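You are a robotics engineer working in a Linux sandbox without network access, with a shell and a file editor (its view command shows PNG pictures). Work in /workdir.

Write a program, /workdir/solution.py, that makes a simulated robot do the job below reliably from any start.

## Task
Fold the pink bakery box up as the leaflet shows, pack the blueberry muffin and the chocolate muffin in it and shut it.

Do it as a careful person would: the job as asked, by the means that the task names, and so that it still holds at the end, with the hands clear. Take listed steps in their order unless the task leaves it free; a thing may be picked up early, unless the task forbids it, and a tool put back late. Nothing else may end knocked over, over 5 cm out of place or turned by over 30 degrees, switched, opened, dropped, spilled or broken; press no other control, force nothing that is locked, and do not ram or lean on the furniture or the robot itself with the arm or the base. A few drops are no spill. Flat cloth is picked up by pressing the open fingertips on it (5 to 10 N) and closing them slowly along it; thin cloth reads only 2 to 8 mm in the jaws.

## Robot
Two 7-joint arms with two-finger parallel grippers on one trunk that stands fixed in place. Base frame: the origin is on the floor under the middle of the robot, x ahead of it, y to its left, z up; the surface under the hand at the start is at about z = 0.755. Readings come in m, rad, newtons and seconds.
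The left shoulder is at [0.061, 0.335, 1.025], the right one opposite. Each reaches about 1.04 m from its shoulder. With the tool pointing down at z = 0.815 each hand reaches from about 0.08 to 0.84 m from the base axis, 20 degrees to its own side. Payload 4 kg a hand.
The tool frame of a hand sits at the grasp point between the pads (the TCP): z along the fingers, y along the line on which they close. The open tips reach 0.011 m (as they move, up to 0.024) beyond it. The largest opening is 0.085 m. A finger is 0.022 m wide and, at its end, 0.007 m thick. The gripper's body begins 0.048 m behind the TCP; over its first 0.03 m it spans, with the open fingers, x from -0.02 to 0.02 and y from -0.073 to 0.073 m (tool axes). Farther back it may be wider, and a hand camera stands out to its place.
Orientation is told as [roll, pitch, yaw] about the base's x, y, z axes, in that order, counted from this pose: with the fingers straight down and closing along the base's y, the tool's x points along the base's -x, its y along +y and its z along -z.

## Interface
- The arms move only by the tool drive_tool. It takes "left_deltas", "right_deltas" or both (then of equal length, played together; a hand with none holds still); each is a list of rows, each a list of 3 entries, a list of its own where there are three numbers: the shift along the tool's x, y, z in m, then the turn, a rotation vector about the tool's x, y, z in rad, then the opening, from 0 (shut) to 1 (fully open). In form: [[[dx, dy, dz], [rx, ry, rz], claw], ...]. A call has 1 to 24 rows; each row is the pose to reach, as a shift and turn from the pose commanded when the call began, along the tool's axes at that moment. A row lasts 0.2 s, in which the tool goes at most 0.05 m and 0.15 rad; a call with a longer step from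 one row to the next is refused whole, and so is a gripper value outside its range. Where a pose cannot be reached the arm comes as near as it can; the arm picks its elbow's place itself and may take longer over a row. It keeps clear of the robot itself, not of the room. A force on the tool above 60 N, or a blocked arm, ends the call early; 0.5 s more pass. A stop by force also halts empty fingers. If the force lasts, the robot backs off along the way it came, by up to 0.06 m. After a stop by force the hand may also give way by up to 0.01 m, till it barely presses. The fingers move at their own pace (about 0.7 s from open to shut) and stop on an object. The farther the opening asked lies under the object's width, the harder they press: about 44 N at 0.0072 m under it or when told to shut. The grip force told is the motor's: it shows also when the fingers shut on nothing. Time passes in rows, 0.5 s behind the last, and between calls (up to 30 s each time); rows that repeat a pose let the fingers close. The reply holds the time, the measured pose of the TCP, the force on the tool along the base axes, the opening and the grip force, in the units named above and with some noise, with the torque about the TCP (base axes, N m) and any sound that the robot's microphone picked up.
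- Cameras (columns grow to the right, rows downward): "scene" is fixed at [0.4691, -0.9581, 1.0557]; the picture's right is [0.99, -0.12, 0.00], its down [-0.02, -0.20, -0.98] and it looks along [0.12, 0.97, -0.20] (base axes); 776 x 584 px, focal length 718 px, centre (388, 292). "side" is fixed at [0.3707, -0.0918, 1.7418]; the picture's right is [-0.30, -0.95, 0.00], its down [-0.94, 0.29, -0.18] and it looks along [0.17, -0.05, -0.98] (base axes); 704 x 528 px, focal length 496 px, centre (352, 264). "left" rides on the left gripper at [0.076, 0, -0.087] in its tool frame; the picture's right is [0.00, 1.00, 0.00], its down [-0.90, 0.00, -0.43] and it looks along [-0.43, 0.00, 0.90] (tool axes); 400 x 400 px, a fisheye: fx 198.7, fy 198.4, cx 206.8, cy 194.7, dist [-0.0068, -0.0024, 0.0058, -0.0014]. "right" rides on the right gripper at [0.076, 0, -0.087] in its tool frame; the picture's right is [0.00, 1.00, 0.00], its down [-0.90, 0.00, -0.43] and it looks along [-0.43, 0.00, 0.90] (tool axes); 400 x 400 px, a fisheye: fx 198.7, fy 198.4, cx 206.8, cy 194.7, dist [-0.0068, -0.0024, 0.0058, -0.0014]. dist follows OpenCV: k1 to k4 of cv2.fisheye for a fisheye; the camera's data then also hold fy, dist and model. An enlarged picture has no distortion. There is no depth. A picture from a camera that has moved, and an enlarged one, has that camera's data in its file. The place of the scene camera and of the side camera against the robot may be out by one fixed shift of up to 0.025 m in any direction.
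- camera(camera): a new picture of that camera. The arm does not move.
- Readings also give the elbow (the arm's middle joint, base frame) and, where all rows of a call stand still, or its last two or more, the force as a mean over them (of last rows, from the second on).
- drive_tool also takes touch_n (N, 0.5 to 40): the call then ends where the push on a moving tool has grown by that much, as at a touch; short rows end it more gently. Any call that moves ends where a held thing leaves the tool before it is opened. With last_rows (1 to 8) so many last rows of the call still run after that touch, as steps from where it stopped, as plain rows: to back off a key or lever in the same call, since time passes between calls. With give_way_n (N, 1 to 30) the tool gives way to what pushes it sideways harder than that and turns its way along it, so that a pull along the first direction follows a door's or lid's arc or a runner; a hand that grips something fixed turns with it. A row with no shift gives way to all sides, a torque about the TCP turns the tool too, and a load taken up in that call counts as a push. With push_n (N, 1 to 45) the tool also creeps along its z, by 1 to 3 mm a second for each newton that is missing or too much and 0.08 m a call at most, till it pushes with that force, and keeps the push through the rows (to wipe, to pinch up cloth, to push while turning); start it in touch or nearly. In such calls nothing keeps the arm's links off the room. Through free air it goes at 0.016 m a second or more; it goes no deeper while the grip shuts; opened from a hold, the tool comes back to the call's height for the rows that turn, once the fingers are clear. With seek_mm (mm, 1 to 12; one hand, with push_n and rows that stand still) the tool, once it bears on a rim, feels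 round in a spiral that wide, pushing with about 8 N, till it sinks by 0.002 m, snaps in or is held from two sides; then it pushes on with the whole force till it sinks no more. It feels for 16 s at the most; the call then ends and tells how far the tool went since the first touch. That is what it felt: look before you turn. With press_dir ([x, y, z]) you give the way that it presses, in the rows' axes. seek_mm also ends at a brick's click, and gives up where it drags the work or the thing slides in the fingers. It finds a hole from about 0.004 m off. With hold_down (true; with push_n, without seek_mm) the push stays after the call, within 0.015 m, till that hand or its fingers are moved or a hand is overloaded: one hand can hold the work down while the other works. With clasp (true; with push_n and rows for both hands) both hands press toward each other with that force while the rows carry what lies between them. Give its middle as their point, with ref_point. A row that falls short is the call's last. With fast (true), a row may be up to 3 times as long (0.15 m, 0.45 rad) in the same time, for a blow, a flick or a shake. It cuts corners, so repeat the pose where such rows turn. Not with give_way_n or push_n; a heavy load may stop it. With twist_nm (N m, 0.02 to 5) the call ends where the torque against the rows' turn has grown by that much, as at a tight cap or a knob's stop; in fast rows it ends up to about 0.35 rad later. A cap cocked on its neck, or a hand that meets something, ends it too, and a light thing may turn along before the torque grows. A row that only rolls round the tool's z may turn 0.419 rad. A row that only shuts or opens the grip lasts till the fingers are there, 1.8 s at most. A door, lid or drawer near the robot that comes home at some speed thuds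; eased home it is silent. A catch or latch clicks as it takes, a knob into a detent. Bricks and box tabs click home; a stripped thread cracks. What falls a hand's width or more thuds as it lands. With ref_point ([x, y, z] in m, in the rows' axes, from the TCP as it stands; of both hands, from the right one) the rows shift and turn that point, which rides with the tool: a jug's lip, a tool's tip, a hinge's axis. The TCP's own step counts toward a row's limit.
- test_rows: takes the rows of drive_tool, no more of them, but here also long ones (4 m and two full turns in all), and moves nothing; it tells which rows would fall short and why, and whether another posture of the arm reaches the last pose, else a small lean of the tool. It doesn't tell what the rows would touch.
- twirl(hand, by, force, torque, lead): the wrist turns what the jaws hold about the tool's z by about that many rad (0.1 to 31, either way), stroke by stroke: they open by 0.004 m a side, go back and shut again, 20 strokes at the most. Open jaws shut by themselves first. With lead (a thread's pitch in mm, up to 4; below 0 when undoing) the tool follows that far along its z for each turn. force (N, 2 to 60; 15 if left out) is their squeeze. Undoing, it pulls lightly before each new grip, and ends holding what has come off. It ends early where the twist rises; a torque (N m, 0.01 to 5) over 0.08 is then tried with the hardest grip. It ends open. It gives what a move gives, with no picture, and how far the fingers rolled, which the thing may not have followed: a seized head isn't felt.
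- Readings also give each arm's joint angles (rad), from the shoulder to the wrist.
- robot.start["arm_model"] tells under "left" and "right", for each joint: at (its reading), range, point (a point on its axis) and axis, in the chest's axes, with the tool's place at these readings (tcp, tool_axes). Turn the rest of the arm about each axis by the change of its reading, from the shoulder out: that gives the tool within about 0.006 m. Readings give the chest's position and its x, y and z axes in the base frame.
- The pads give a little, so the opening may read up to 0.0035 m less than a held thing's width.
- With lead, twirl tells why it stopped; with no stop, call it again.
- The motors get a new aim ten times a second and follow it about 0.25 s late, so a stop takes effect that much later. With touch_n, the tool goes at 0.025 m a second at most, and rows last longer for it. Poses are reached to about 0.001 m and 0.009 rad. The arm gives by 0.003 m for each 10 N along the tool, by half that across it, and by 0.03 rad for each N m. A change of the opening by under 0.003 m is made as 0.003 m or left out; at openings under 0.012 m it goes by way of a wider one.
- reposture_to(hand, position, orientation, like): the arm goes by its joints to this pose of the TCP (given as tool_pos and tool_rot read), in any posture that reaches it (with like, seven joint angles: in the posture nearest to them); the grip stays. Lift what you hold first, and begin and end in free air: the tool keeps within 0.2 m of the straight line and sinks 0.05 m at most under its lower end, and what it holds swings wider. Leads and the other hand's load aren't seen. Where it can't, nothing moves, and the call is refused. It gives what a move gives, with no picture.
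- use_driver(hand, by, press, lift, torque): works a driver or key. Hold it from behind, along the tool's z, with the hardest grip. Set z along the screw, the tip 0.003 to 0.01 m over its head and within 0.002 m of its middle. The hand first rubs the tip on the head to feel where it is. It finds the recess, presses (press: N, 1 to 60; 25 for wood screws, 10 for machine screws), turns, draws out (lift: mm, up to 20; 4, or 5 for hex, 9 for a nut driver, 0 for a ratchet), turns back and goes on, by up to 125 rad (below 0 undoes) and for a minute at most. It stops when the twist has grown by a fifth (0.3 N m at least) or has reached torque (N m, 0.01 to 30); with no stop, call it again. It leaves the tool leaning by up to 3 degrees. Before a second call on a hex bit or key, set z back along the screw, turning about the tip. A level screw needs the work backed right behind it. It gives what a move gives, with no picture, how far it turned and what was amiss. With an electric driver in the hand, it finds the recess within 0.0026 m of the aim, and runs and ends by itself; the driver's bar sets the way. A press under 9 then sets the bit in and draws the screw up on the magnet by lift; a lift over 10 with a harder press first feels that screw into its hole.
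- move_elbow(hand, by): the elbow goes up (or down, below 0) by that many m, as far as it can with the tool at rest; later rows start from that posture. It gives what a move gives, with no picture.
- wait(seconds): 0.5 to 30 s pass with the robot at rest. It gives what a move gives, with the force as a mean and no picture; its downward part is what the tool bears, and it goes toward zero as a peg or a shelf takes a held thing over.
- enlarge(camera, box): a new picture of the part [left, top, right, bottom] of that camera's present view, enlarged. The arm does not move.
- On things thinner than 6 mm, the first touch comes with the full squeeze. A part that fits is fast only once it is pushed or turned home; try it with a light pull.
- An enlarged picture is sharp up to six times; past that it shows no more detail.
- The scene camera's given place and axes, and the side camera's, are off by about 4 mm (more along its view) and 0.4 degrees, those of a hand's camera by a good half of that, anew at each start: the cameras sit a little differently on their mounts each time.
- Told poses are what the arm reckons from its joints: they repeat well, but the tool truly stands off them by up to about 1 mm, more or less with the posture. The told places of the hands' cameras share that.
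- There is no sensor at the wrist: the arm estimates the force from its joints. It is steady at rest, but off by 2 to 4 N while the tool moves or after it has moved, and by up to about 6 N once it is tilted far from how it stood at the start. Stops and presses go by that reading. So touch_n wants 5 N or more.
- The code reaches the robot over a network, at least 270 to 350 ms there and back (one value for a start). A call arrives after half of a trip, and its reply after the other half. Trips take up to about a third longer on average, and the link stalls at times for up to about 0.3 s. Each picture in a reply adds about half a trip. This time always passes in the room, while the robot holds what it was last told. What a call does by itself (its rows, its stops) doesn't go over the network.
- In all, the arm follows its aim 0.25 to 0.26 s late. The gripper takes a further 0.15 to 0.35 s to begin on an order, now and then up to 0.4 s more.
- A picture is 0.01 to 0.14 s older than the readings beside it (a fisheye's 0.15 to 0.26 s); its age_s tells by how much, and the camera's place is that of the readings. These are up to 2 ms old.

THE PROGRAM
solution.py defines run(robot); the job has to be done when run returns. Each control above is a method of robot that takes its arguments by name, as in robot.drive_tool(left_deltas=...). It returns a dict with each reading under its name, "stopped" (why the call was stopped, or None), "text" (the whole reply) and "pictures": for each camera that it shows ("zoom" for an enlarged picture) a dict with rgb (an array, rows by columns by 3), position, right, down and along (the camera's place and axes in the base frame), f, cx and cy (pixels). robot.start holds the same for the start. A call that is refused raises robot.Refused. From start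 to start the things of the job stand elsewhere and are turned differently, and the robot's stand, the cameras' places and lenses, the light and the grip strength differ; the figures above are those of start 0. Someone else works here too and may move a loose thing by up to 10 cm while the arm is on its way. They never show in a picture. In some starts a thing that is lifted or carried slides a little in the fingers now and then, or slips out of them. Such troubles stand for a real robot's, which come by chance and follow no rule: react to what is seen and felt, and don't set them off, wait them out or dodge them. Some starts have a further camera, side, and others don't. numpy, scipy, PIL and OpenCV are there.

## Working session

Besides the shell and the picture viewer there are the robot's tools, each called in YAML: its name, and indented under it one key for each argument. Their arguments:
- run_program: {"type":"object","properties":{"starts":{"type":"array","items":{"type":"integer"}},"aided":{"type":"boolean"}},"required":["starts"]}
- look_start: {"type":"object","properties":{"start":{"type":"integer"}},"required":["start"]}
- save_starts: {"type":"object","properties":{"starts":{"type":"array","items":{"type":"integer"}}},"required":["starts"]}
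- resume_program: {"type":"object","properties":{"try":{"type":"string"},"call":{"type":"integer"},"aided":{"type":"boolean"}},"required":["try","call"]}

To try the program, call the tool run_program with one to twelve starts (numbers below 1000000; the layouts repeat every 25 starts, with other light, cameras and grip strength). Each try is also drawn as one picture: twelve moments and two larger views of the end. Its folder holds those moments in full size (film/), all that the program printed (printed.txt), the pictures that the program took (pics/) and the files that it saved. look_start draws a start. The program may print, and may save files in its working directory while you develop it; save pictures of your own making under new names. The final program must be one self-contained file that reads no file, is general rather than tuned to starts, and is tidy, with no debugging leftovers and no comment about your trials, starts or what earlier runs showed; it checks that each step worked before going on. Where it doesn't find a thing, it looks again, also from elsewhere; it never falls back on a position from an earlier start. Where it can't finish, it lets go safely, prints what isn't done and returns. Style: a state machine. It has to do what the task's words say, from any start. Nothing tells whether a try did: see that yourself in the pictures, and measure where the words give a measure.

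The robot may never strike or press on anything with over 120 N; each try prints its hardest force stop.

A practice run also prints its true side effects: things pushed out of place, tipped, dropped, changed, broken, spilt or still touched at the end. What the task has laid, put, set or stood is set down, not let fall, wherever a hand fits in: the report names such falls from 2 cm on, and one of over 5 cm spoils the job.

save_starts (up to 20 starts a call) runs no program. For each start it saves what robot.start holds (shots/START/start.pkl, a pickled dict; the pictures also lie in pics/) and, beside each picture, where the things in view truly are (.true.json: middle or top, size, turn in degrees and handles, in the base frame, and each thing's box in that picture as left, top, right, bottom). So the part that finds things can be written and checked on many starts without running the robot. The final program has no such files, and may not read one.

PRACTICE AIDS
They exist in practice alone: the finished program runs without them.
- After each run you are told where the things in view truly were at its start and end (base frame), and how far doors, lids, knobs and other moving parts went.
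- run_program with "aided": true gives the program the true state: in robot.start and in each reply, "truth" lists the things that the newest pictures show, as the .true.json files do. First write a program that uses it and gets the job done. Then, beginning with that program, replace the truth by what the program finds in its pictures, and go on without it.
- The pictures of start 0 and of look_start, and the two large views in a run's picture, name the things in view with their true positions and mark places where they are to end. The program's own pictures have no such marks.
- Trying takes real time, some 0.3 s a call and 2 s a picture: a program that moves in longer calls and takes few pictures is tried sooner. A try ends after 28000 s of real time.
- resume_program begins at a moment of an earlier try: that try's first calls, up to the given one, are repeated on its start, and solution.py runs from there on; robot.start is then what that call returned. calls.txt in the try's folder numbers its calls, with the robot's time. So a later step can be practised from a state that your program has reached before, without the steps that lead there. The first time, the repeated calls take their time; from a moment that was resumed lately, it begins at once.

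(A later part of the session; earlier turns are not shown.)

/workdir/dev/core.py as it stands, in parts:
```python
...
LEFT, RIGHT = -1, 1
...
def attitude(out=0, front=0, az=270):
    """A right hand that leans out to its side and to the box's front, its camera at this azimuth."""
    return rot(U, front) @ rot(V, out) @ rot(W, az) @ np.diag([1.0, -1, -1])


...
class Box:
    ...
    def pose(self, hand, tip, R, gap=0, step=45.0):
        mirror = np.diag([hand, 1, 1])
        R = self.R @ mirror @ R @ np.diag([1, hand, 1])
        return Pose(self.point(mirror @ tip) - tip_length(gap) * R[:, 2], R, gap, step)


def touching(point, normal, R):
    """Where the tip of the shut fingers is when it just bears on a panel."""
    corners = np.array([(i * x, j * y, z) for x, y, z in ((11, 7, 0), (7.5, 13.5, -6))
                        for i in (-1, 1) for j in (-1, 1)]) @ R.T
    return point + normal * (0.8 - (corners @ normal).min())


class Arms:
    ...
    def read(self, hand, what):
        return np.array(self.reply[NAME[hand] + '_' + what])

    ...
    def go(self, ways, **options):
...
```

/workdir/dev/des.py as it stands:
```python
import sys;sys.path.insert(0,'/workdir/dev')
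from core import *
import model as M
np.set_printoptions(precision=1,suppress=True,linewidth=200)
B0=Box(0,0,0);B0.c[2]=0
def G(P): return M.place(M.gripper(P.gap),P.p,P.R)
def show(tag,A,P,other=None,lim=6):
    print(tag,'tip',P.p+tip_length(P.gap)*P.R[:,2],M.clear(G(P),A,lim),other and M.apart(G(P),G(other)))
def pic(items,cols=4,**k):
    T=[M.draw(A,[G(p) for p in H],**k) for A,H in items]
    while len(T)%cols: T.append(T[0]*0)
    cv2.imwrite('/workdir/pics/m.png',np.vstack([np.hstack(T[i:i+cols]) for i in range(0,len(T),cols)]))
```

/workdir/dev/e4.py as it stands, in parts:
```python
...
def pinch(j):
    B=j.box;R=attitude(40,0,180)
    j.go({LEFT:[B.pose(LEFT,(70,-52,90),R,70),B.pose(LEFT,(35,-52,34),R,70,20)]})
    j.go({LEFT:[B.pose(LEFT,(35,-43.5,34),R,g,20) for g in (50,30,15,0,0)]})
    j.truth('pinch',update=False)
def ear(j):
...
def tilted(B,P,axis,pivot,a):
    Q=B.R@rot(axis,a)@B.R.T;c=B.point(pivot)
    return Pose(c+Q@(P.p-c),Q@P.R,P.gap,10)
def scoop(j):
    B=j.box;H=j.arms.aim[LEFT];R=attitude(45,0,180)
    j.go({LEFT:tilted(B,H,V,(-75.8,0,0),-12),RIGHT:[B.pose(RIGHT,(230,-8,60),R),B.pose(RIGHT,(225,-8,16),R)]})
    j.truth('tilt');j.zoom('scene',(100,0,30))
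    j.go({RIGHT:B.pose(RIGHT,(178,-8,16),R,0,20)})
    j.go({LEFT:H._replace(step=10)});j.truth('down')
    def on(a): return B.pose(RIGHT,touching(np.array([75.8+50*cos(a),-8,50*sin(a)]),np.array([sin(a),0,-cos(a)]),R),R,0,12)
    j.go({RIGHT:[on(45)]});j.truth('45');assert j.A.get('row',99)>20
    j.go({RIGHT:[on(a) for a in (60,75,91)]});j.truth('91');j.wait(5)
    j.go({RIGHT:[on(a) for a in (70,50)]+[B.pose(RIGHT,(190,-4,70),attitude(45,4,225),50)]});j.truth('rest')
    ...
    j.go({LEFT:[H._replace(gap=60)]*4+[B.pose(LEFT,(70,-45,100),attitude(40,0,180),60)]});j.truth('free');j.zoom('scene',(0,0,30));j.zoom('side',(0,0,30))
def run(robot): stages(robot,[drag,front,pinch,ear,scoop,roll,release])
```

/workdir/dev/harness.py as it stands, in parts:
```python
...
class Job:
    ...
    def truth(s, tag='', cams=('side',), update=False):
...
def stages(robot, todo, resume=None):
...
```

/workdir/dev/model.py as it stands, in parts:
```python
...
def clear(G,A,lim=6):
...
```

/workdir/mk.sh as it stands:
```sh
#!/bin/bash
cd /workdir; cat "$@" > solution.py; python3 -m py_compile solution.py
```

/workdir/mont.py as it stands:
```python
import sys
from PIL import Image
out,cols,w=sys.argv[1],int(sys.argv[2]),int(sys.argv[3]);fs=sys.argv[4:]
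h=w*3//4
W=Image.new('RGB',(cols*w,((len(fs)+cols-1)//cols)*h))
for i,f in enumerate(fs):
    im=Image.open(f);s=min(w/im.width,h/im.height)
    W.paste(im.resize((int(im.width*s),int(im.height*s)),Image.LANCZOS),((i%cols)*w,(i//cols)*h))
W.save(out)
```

View /workdir/pics/m.png

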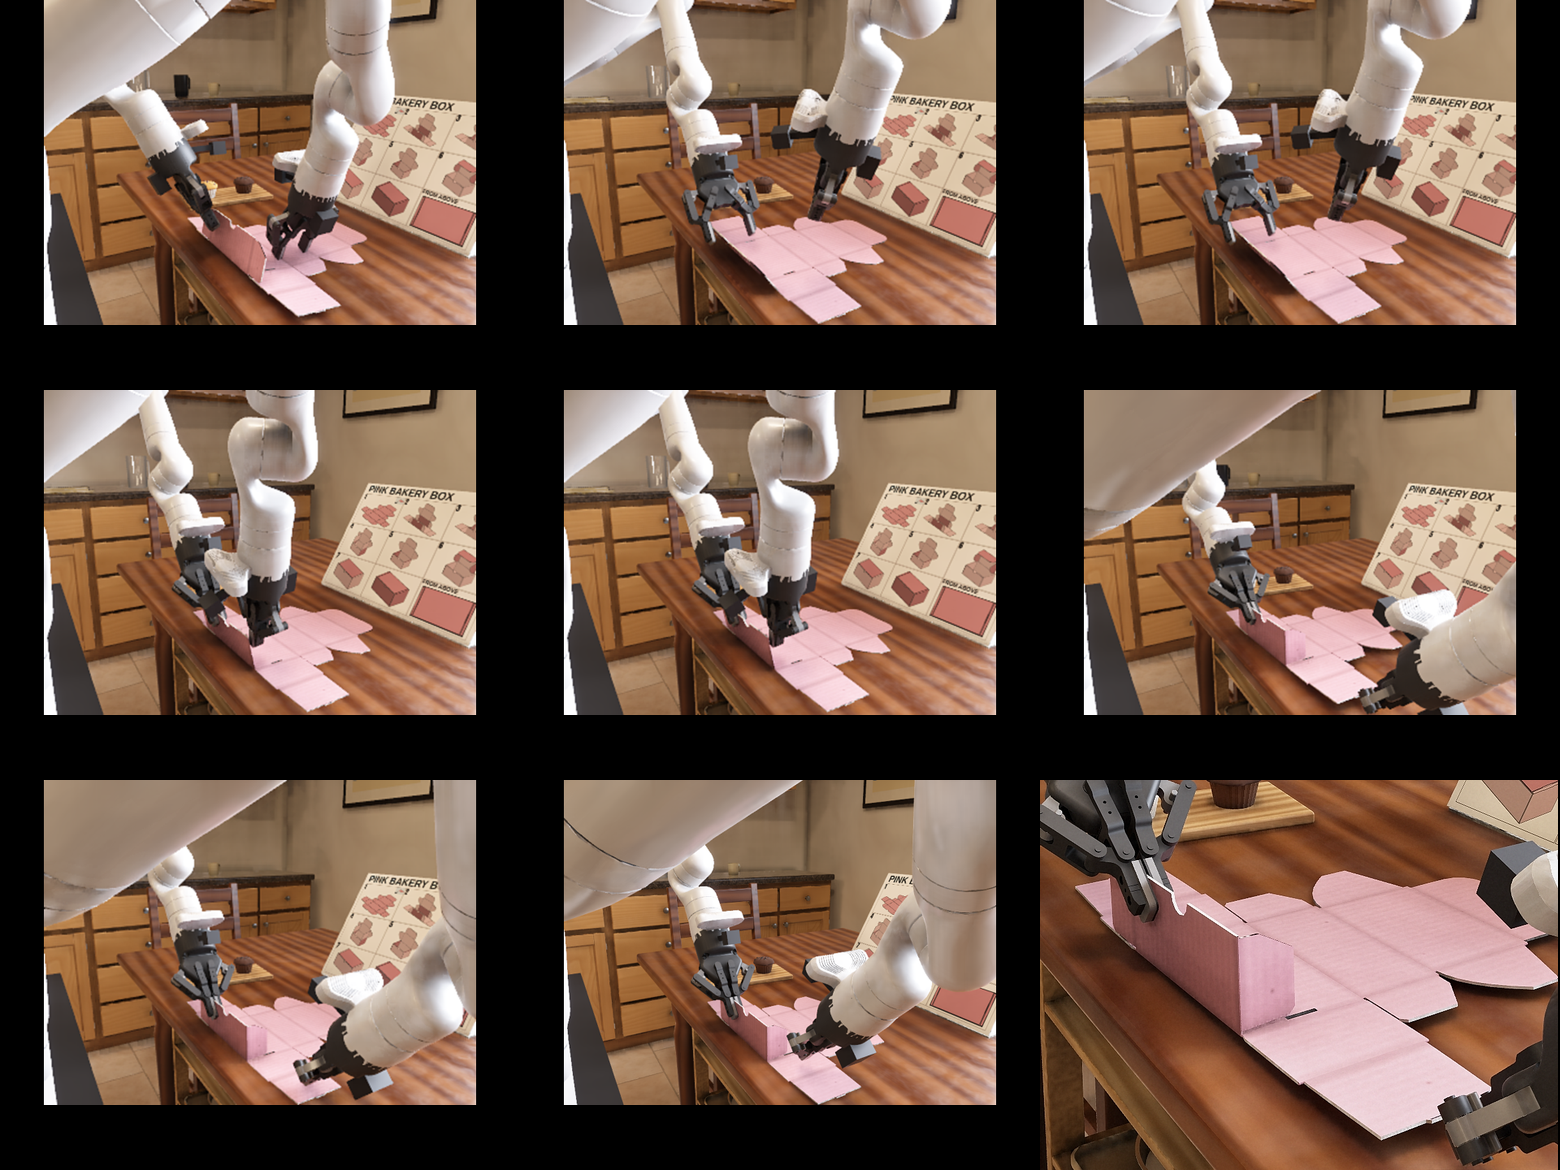

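```bash
cd /workdir && python - <<'E'
s=open('dev/e4.py').read()
s=s.replace("""    j.truth('pinch',update=False)""","""    j.go({LEFT:[B.pose(LEFT,(35,-43.5,w),R,0,3) for w in (42,42,42)]});j.truth('up')
    j.go({LEFT:[B.pose(LEFT,(35,-43.5,w),R,0,3) for w in (36,36)]})
    j.truth('pinch',update=True)""")
s=s.replace("tilted(B,H,V,(-75.8,0,0),-12),","tilted(B,H._replace(p=H.p+8*W),V,(-75.8,0,0),-12),")
s=s.replace("def run(robot): stages(robot,[drag,front,pinch,ear,scoop,roll,release])","def run(robot): stages(robot,[pinch,ear,scoop,roll,release],('022_start22','pinch'))")
open('dev/e4.py','w').write(s)
E
./mk.sh dev/core.py dev/harness.py dev/e4.py; cat runs/022_start22/calls.txt | head -16
```

```text
1 0.2 s camera
2 5.0 s drive_tool
3 5.3 s camera
4 8.3 s drive_tool
5 8.6 s camera
6 10.4 s drive_tool
7 10.8 s camera
8 14.9 s drive_tool
9 23.4 s drive_tool
10 23.7 s camera
11 28.6 s wait
12 30.6 s drive_tool
13 32.8 s drive_tool
14 33.1 s camera
15 37.2 s drive_tool
16 40.1 s drive_tool
```

resume_program:
  try: "022_start22"
  call: 13
  aided: true

```text
start 22: the program ran to its end; ended at 115 s after 53 calls; force stops 0; side effects: none; picture: runs/023_start22/film.png
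truly, at the start (base frame, m): pink bakery box middle [0.506, -0.135, 0.756], turned -91.0 degrees; blueberry muffin middle [0.478, 0.162, 0.787], turned 84.0 degrees; pink bakery box inside top [0.51, -0.135, 0.757], turned -91.0 degrees; chocolate muffin middle [0.577, 0.152, 0.787], turned 124.0 degrees; muffin board middle [0.528, 0.157, 0.761], turned -96.0 degrees; pink bakery box right outer wall middle [0.505, -0.242, 0.756], turned to -0.0 degrees (shut 90.0, open 0.0); pink bakery box right wall top middle [0.504, -0.275, 0.756], turned to -0.0 degrees (shut 90.0, open 0.0); pink bakery box right front ear middle [0.432, -0.226, 0.756], turned to -0.0 degrees (shut 90.0, open 0.0); pink bakery box right inner wall middle [0.504, -0.308, 0.756], turned to -0.0 degrees (shut 90.0, open 0.0); pink bakery box right back ear middle [0.577, -0.228, 0.756], turned to 0.0 degrees (shut 90.0, open 0.0); pink bakery box front wall middle [0.432, -0.134, 0.756], turned to 0.0 degrees (shut 90.0, open 0.0); pink bakery box left inner wall middle [0.508, 0.038, 0.756], turned to -0.0 degrees (shut 90.0, open 0.0); pink bakery box back wall middle [0.58, -0.136, 0.756], turned to -0.0 degrees (shut 90.0, open 0.0); pink bakery box right lid wing middle [0.653, -0.227, 0.756], turned to 0.0 degrees (shut 90.0, open 0.0); pink bakery box left wall top middle [0.507, 0.005, 0.756], turned to -0.0 degrees (shut 90.0, open 0.0); pink bakery box lid middle [0.654, -0.137, 0.756], turned to -0.0 degrees (shut 90.0, open 0.0)
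truly, at the end (base frame, m): pink bakery box middle [0.438, -0.156, 0.756], turned -91.0 degrees; blueberry muffin middle [0.478, 0.162, 0.787], turned 84.0 degrees; pink bakery box inside top [0.442, -0.156, 0.757], turned -91.0 degrees; chocolate muffin middle [0.577, 0.152, 0.787], turned 124.0 degrees; pink bakery box right wall top middle [0.437, -0.23, 0.818], turned to 85.5 degrees (shut 90.0, open 0.0); pink bakery box left front ear middle [0.384, -0.063, 0.783], turned to -0.0 degrees (shut 90.0, open 0.0); pink bakery box right front ear middle [0.398, -0.229, 0.79], turned to 88.9 degrees (shut 90.0, open 0.0); pink bakery box right outer wall middle [0.437, -0.232, 0.787], turned to 89.1 degrees (shut 90.0, open 0.0); pink bakery box right inner wall middle [0.437, -0.227, 0.788], turned to 93.8 degrees (shut 90.0, open 0.0); pink bakery box front wall middle [0.382, -0.155, 0.784], turned to 66.0 degrees (shut 90.0, open 0.0); pink bakery box left outer wall middle [0.439, -0.049, 0.756], turned to 0.5 degrees (shut 90.0, open 0.0); pink bakery box left wall top middle [0.44, -0.015, 0.757], turned to 1.1 degrees (shut 90.0, open 0.0); pink bakery box right back ear middle [0.509, -0.249, 0.756], turned to 0.1 degrees (shut 90.0, open 0.0); pink bakery box left inner wall middle [0.44, 0.017, 0.758], turned to 1.2 degrees (shut 90.0, open 0.0); pink bakery box left back ear middle [0.511, -0.065, 0.756], turned to 1.3 degrees (shut 90.0, open 0.0); pink bakery box back wall middle [0.512, -0.157, 0.756], turned to 0.1 degrees (shut 90.0, open 0.0)
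truly, parts that move: pink bakery box right outer wall turns from 90 (shut) to 0 (open) degrees: -0 at the start, -0 to 90.4 on the way, 89.1 at the end; pink bakery box right wall top turns from 90 (shut) to 0 (open) degrees: -0 at the start, -0 to 101.4 on the way, 85.5 at the end; pink bakery box right front ear turns from 90 (shut) to 0 (open) degrees: -0 at the start, -0 to 151 on the way, 88.9 at the end; pink bakery box right inner wall turns from 90 (shut) to 0 (open) degrees: -0 at the start, -0 to 94.6 on the way, 93.8 at the end; pink bakery box right back ear turns from 90 (shut) to 0 (open) degrees: 0 at the start, 0 to 0.1 on the way, 0.1 at the end; pink bakery box front wall turns from 90 (shut) to 0 (open) degrees: 0 at the start, 0 to 96.1 on the way, 66 at the end; pink bakery box left inner wall turns from 90 (shut) to 0 (open) degrees: -0 at the start, -0 to 2.2 on the way, 1.2 at the end; pink bakery box back wall turns from 90 (shut) to 0 (open) degrees: -0 at the start, -0.3 to 7.2 on the way, 0.1 at the end
9 rfe=150 | [0. 1. 1.] (-89.0, 0) F [-1.4  1.6  4.4] [ 1.5 -2.8  0. ]
[26] rest fw=90 rfe=88 | [0. 0. 1.] (-89.0, 0) F [-1.4  1.8  3.7] [ 1.5  0.  -0.5]
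== scoop call 26 t 62.1
[28] tilt fw=90 lbe=1 liw=2 low=3 lwt=4 rfe=88 | [-5.   0.1 19. ] (-89.0, 9) F [-0.9  1.7 -2.3] [ 0.3 -1.3 -1. ]
[32] down fw=90 lbe=1 liw=1 lwt=1 rfe=88 riw=8 row=14 rwt=8 | [-1.  0.  1.] (-89.0, 0) F [-1.7  2.1  2.2] [ 0.9 -2.4 -1.5]
[34] 45 fw=90 lbe=1 liw=1 lwt=1 rfe=88 riw=5 row=43 rwt=9 | [-2.  2.  1.] (-89.0, 0) F [-2.1  2.5  2. ] [ 1.  -2.8 -2.3]
[36] 91 fw=90 lbe=1 liw=1 lwt=1 rfe=89 riw=5 row=90 rwt=9 | [-1.  2.  1.] (-89.0, 0) F [-1.5  2.5  2.9] [-0.7 -2.6 -1. ]
[39] rest fw=90 lbe=1 liw=1 lwt=1 rfe=88 riw=5 row=49 rwt=9 | [-1.  1.  1.] (-89.0, 0) F [-1.3  1.8  1.8] [-0.1 -0.8 -0.7]
== roll call 39 t 83.9
[41] (50, 0) fw=90 lbe=1 liw=1 lwt=1 rfe=88 riw=5 row=49 rwt=9 | [-1.  1.  1.] (-89.0, 0) F [-1.5  1.2  1.5] [ 1.  -2.6 -1.6]
[43] (62, 30) fw=90 lbe=1 liw=1 lwt=1 rfe=88 riw=5 row=68 rwt=9 | [-1.  1.  1.] (-89.0, 0) F [-1.3  0.9  1.5] [ 0.7 -3.4 -2. ]
[45] (72, 50) fw=90 lbe=1 liw=1 lwt=1 rfe=89 riw=6 row=86 rwt=11 | [-1.  1.  1.] (-89.0, 0) F [-1.3  0.5  1. ] [ 2.6 -1.9 -0.4]
[47] (82, 70) fw=90 lbe=1 liw=1 lwt=1 rfe=90 riw=16 row=90 rwt=37 | [-1.  1.  1.] (-89.0, 0) F [-1.3  1.1  1.6] [ 2.6 -3.4 -0.8]
[49] (90, 90) fw=90 lbe=1 liw=1 lwt=1 rfe=89 riw=15 row=89 rwt=74 | [-1.  1.  1.] (-89.0, 0) F [-1.5  1.9  1.9] [ 0.9 -2.5  2. ]
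[51] (90, 110) fw=90 lbe=1 liw=1 lwt=1 rfe=89 riw=14 row=89 rwt=94 | [-1.  1.  1.] (-89.0, 0) F [-1.3  0.7  1.2] [ 1.  -3.1  1.4]
[53] (90, 130) fw=90 lbe=1 liw=1 lwt=1 rfe=89 riw=28 row=89 rwt=101 | [-1.  1.  1.] (-89.0, 0) F [-0.8  0.4  1.6] [ 1.4 -0.5  0.2]
[55] (90, 150) fw=90 lbe=1 liw=1 lwt=1 rfe=89 riw=50 row=89 rwt=101 | [0. 1. 1.] (-89.0, 0) F [-1.  -0.2  2.2] [2.1 0.  0.2]
[57] (90, 170) fw=90 lbe=1 liw=1 lwt=1 rfe=89 riw=65 row=89 rwt=100 | [0. 1. 1.] (-89.0, 0) F [-1.  -1.2  1.2] [0.5 3.5 2.5]
[59] (90, 180) fw=90 lbe=1 liw=1 lwt=1 rfe=89 riw=77 row=89 rwt=91 | [1. 1. 1.] (-89.0, 0) F [-1.3 -3.9  0.4] [0.8 4.1 6.4]
[61] shut fw=89 lbe=1 liw=1 lwt=1 rfe=89 riw=86 row=89 rwt=84 | [1. 1. 1.] (-89.0, 0) F [-1.3 -3.8  0.6] [0.9 2.6 7.2]
[63] open fw=90 lbe=1 liw=1 low=1 lwt=1 rfe=89 riw=94 row=90 rwt=85 | [0. 1. 1.] (-89.0, 0) F [-0.8  0.4  1.8] [ 3.2 -2.2 -0.6]
== release call 63 t 109.7
[65] free fw=66 lbe=1 liw=1 lwt=1 rfe=89 riw=94 row=89 rwt=86 | [ 0.3 16.   1. ] (-91.0, 0) F [-1.1 -0.1 -1.9] [ 2.5 -2.3 -0.2]
== end call 67 t 113.8
```

```bash
cd /workdir; head -20 runs/023_start22/printed.txt; grep -i -c "click\|sound" runs/023_start22/printed.txt; python mont.py pics/m.png 3 520 runs/023_start22/film/0[6-9]*.png runs/023_start22/film/1[01]*.png runs/023_start22/pics/*zoom.png
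```

```text
== pinch call 14 t 32.8
[18] up bw=2 fw=88 | [ 1. -0.  2.] (-89.0, 2) F [-1.   0.4 -3.5] [ 1.4 -2.5 -0.2]
[20] pinch fw=90 | [ 1. -1.  1.] (-89.0, 0) F [-1.3  1.7  4.8] [ 1.5 -2.5 -0.2]
== ear call 20 t 48.0
[22] 150 fw=89 rfe=150 | [0. 1. 1.] (-89.0, 0) F [-1.8  1.   3.4] [ 1.5 -2.5 -0.3]
[24] 150 fw=89 rfe=150 | [0. 1. 1.] (-89.0, 0) F [-1.4  1.6  4.4] [ 1.5 -2.8  0. ]
[26] rest fw=90 rfe=88 | [0. 0. 1.] (-89.0, 0) F [-1.4  1.8  3.7] [ 1.5  0.  -0.5]
== scoop call 26 t 62.1
[28] tilt fw=90 lbe=1 liw=2 low=3 lwt=4 rfe=88 | [-5.   0.1 19. ] (-89.0, 9) F [-0.9  1.7 -2.3] [ 0.3 -1.3 -1. ]
[32] down fw=90 lbe=1 liw=1 lwt=1 rfe=88 riw=8 row=14 rwt=8 | [-1.  0.  1.] (-89.0, 0) F [-1.7  2.1  2.2] [ 0.9 -2.4 -1.5]
[34] 45 fw=90 lbe=1 liw=1 lwt=1 rfe=88 riw=5 row=43 rwt=9 | [-2.  2.  1.] (-89.0, 0) F [-2.1  2.5  2. ] [ 1.  -2.8 -2.3]
[36] 91 fw=90 lbe=1 liw=1 lwt=1 rfe=89 riw=5 row=90 rwt=9 | [-1.  2.  1.] (-89.0, 0) F [-1.5  2.5  2.9] [-0.7 -2.6 -1. ]
[39] rest fw=90 lbe=1 liw=1 lwt=1 rfe=88 riw=5 row=49 rwt=9 | [-1.  1.  1.] (-89.0, 0) F [-1.3  1.8  1.8] [-0.1 -0.8 -0.7]
== roll call 39 t 83.9
[41] (50, 0) fw=90 lbe=1 liw=1 lwt=1 rfe=88 riw=5 row=49 rwt=9 | [-1.  1.  1.] (-89.0, 0) F [-1.5  1.2  1.5] [ 1.  -2.6 -1.6]
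[43] (62, 30) fw=90 lbe=1 liw=1 lwt=1 rfe=88 riw=5 row=68 rwt=9 | [-1.  1.  1.] (-89.0, 0) F [-1.3  0.9  1.5] [ 0.7 -3.4 -2. ]
[45] (72, 50) fw=90 lbe=1 liw=1 lwt=1 rfe=89 riw=6 row=86 rwt=11 | [-1.  1.  1.] (-89.0, 0) F [-1.3  0.5  1. ] [ 2.6 -1.9 -0.4]
[47] (82, 70) fw=90 lbe=1 liw=1 lwt=1 rfe=90 riw=16 row=90 rwt=37 | [-1.  1.  1.] (-89.0, 0) F [-1.3  1.1  1.6] [ 2.6 -3.4 -0.8]
[49] (90, 90) fw=90 lbe=1 liw=1 lwt=1 rfe=89 riw=15 row=89 rwt=74 | [-1.  1.  1.] (-89.0, 0) F [-1.5  1.9  1.9] [ 0.9 -2.5  2. ]
[51] (90, 110) fw=90 lbe=1 liw=1 lwt=1 rfe=89 riw=14 row=89 rwt=94 | [-1.  1.  1.] (-89.0, 0) F [-1.3  0.7  1.2] [ 1.  -3.1  1.4]
0
```

View /workdir/pics/m.png

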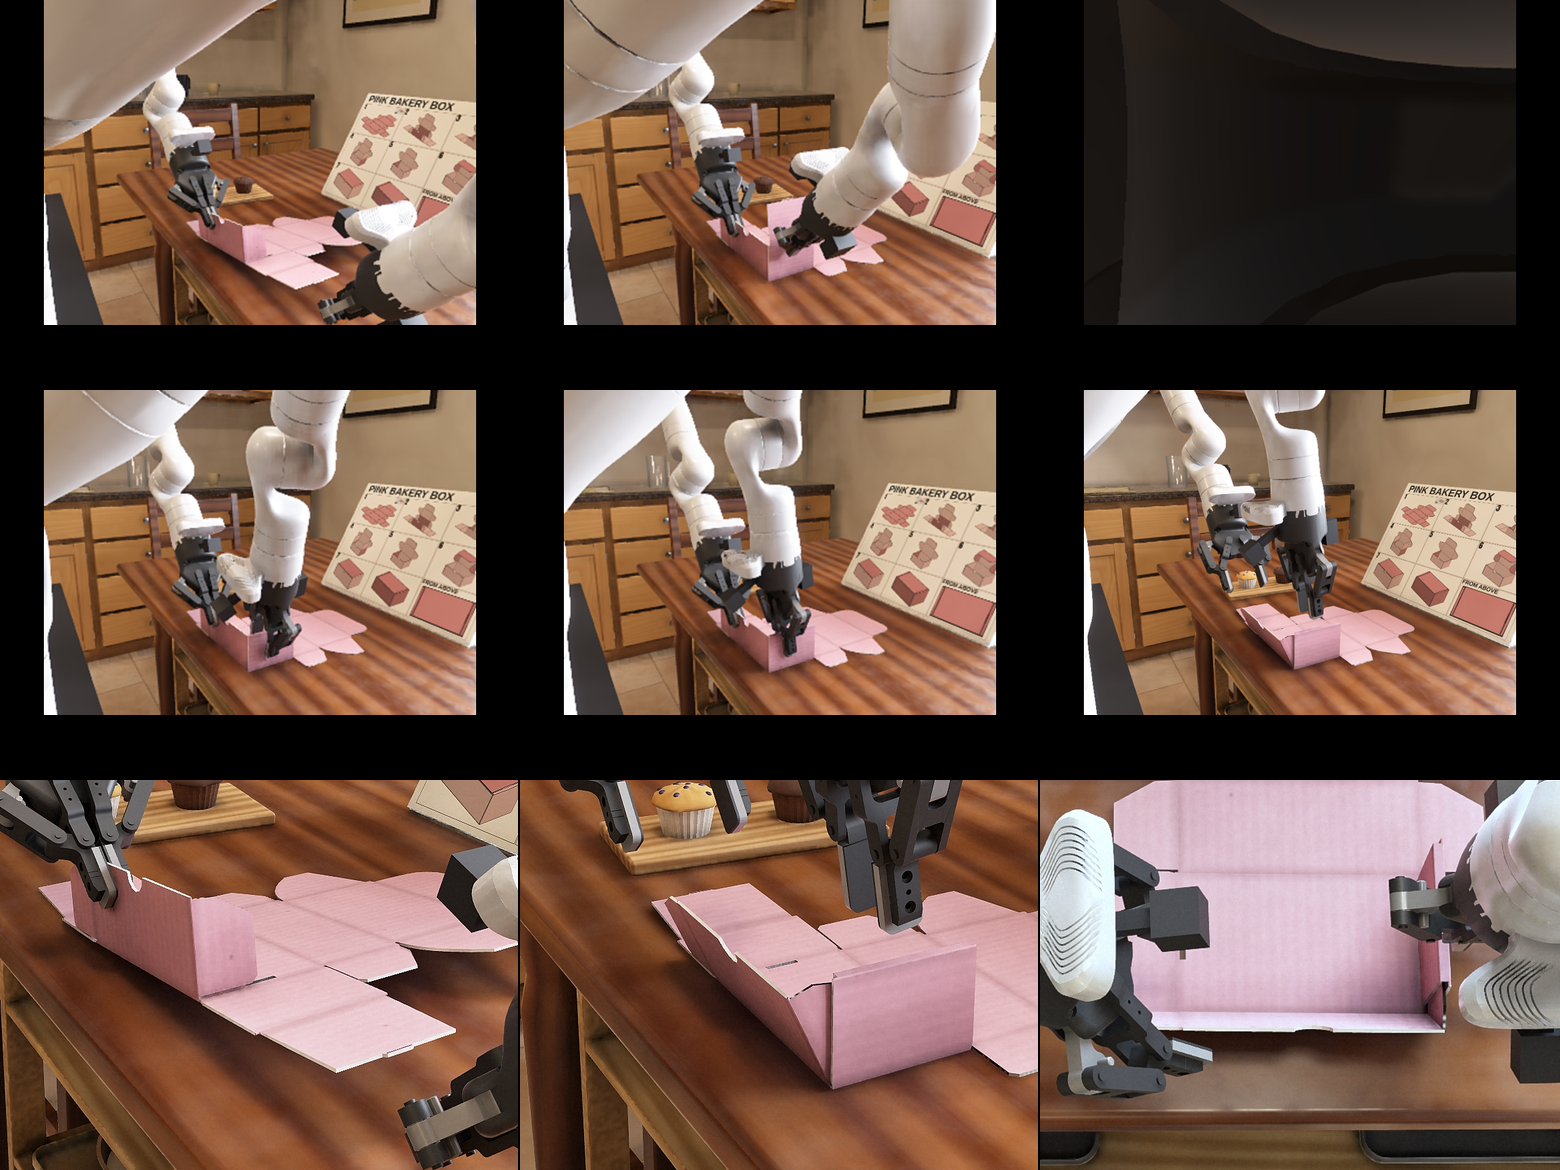

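```bash
cd /workdir && cat > t.py <<'E'
import sys;sys.path.insert(0,'/workdir/dev')
from des import *
def press(hand,u,v,R,z=0):
    p=touching(np.array([u,v,.8+z]),W,R);return B0.pose(hand,p,R)
it=[]
for o,f,az,u,v in ((25,50,270,50,-25),(25,55,255,50,-25),(30,50,240,55,-25),(10,55,270,45,-25),(15,60,270,45,-22)):
    H=press(LEFT,u,v,attitude(o,f,az))
    print(o,f,az,'h',-H.R[:,2]*100,M.clear(G(H),{},8))
    for be in (130,140,150):
        for l in range(0,-70,-5):
            c=M.clear(G(H),dict(bw=be,l=l),0)
            c={k:v for k,v in c.items() if k not in('base','table')}
            if not c: break
            last=c
        print('   ',be,l,last if l else '')
    it.append((dict(bw=150,l=l),[H]))
print('hold for front')
for o,f,az,u,v in ((50,0,90,62,24),(45,0,90,62,24),(45,0,270,62,24),(50,3,90,62,26),(45,5,90,55,28)):
    H=press(RIGHT,u,v,attitude(o,f,az))
    for fw in (120,135,150): print(o,f,az,fw,M.clear(G(H),dict(bw=88,l=-10,fw=fw),4))
    it.append((dict(bw=88,l=-10,fw=150),[H]))
pic(it,cols=5,az=-20,el=25,size=(320,300),centre=(0,0,70),scale=.9)
E
python t.py
```

```text
25 50 270 h [-42.3 -69.4  58.3] {'base': (0.6, 'pad+'), 'table': (1.6, 'pad+')}
    130 0 
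    140 0 
    150 -10 {'l': (-0.6, 'spr-'), 'tf': (-0.9, 'palm-'), 'llw': (-1.0, 'spr-')}
25 55 255 h [-42.3 -74.2  52. ] {'base': (0.1, 'pad+'), 'fw': (7.2, 'pad+'), 'table': (-3.0, 'cam')}
    130 0 
    140 0 
    150 -10 {'l': (-2.5, 'cpl-'), 'tf': (-4.6, 'cpl-')}
30 50 240 h [-50.  -66.3  55.7] {'base': (0.1, 'pad+'), 'fw': (5.0, 'hull+'), 'lfe': (5.7, 'hull+'), 'low': (5.3, 'hull+'), 'table': (1.6, 'pad+')}
    130 0 
    140 -5 {'l': (-3.4, 'cpl-'), 'tf': (-5.6, 'cpl-')}
    150 -25 {'tf': (-1.5, 'cpl-')}
10 55 270 h [-17.4 -80.7  56.5] {'base': (0.3, 'pad+'), 'fw': (7.4, 'pad+'), 'table': (-2.8, 'cam')}
    130 0 
    140 -10 {'tf': (-2.8, 'box')}
    150 -25 {'tf': (-4.0, 'box')}
15 60 270 h [-25.9 -83.7  48.3] {'base': (0.1, 'pad+'), 'table': (-15.3, 'cam')}
    130 0 
    140 -5 {'tf': (-4.6, 'box')}
    150 -20 {'tf': (-5.5, 'box')}
hold for front
50 0 90 120 {'base': (0.2, 'fol+'), 'rbe': (1.6, 'spr+'), 'row': (0.2, 'fol+'), 'table': (1.6, 'fol+')}
50 0 90 135 {'base': (0.2, 'fol+'), 'rbe': (1.6, 'spr+'), 'row': (0.2, 'fol+'), 'table': (1.6, 'fol+')}
50 0 90 150 {'base': (0.2, 'fol+'), 'rfe': (1.3, 'spr+'), 'rbe': (1.6, 'spr+'), 'row': (0.2, 'fol+'), 'table': (1.6, 'fol+')}
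45 0 90 120 {'base': (0.0, 'fol+'), 'rbe': (1.6, 'spr+'), 'row': (0.0, 'fol+'), 'table': (1.6, 'fol+')}
45 0 90 135 {'base': (0.0, 'fol+'), 'rbe': (1.6, 'spr+'), 'row': (0.0, 'fol+'), 'table': (1.6, 'fol+')}
45 0 90 150 {'base': (0.0, 'fol+'), 'fw': (3.2, 'pad-'), 'rfe': (1.0, 'spr+'), 'rbe': (1.6, 'spr+'), 'row': (0.0, 'fol+'), 'table': (1.6, 'fol+')}
45 0 270 120 {'base': (0.0, 'fol-'), 'rbe': (1.6, 'spr-'), 'row': (0.0, 'fol-'), 'table': (1.6, 'fol-')}
45 0 270 135 {'base': (0.0, 'fol-'), 'rbe': (1.6, 'spr-'), 'row': (0.0, 'fol-'), 'table': (1.6, 'fol-')}
45 0 270 150 {'base': (0.0, 'fol-'), 'fw': (3.2, 'pad+'), 'rfe': (1.0, 'spr-'), 'rbe': (1.6, 'spr-'), 'row': (0.0, 'fol-'), 'table': (1.6, 'fol-')}
50 3 90 120 {'base': (0.2, 'fol+'), 'rbe': (0.4, 'spr+'), 'row': (0.2, 'fol+'), 'table': (1.6, 'fol+')}
50 3 90 135 {'base': (0.2, 'fol+'), 'rbe': (0.4, 'spr+'), 'row': (0.2, 'fol+'), 'table': (1.6, 'fol+')}
50 3 90 150 {'base': (0.2, 'fol+'), 'rfe': (1.8, 'spr+'), 'rbe': (0.4, 'spr+'), 'row': (0.2, 'fol+'), 'table': (1.6, 'fol+')}
45 5 90 120 {'base': (0.1, 'fol+'), 'bw': (1.6, 'spr-'), 'rbe': (-0.4, 'spr+'), 'table': (1.6, 'fol+')}
45 5 90 135 {'base': (0.1, 'fol+'), 'bw': (1.6, 'spr-'), 'rbe': (-0.4, 'spr+'), 'table': (1.6, 'fol+')}
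45 5 90 150 {'base': (0.1, 'fol+'), 'bw': (1.6, 'spr-'), 'rfe': (-1.1, 'spr+'), 'rbe': (-0.4, 'spr+'), 'table': (1.6, 'fol+')}
```

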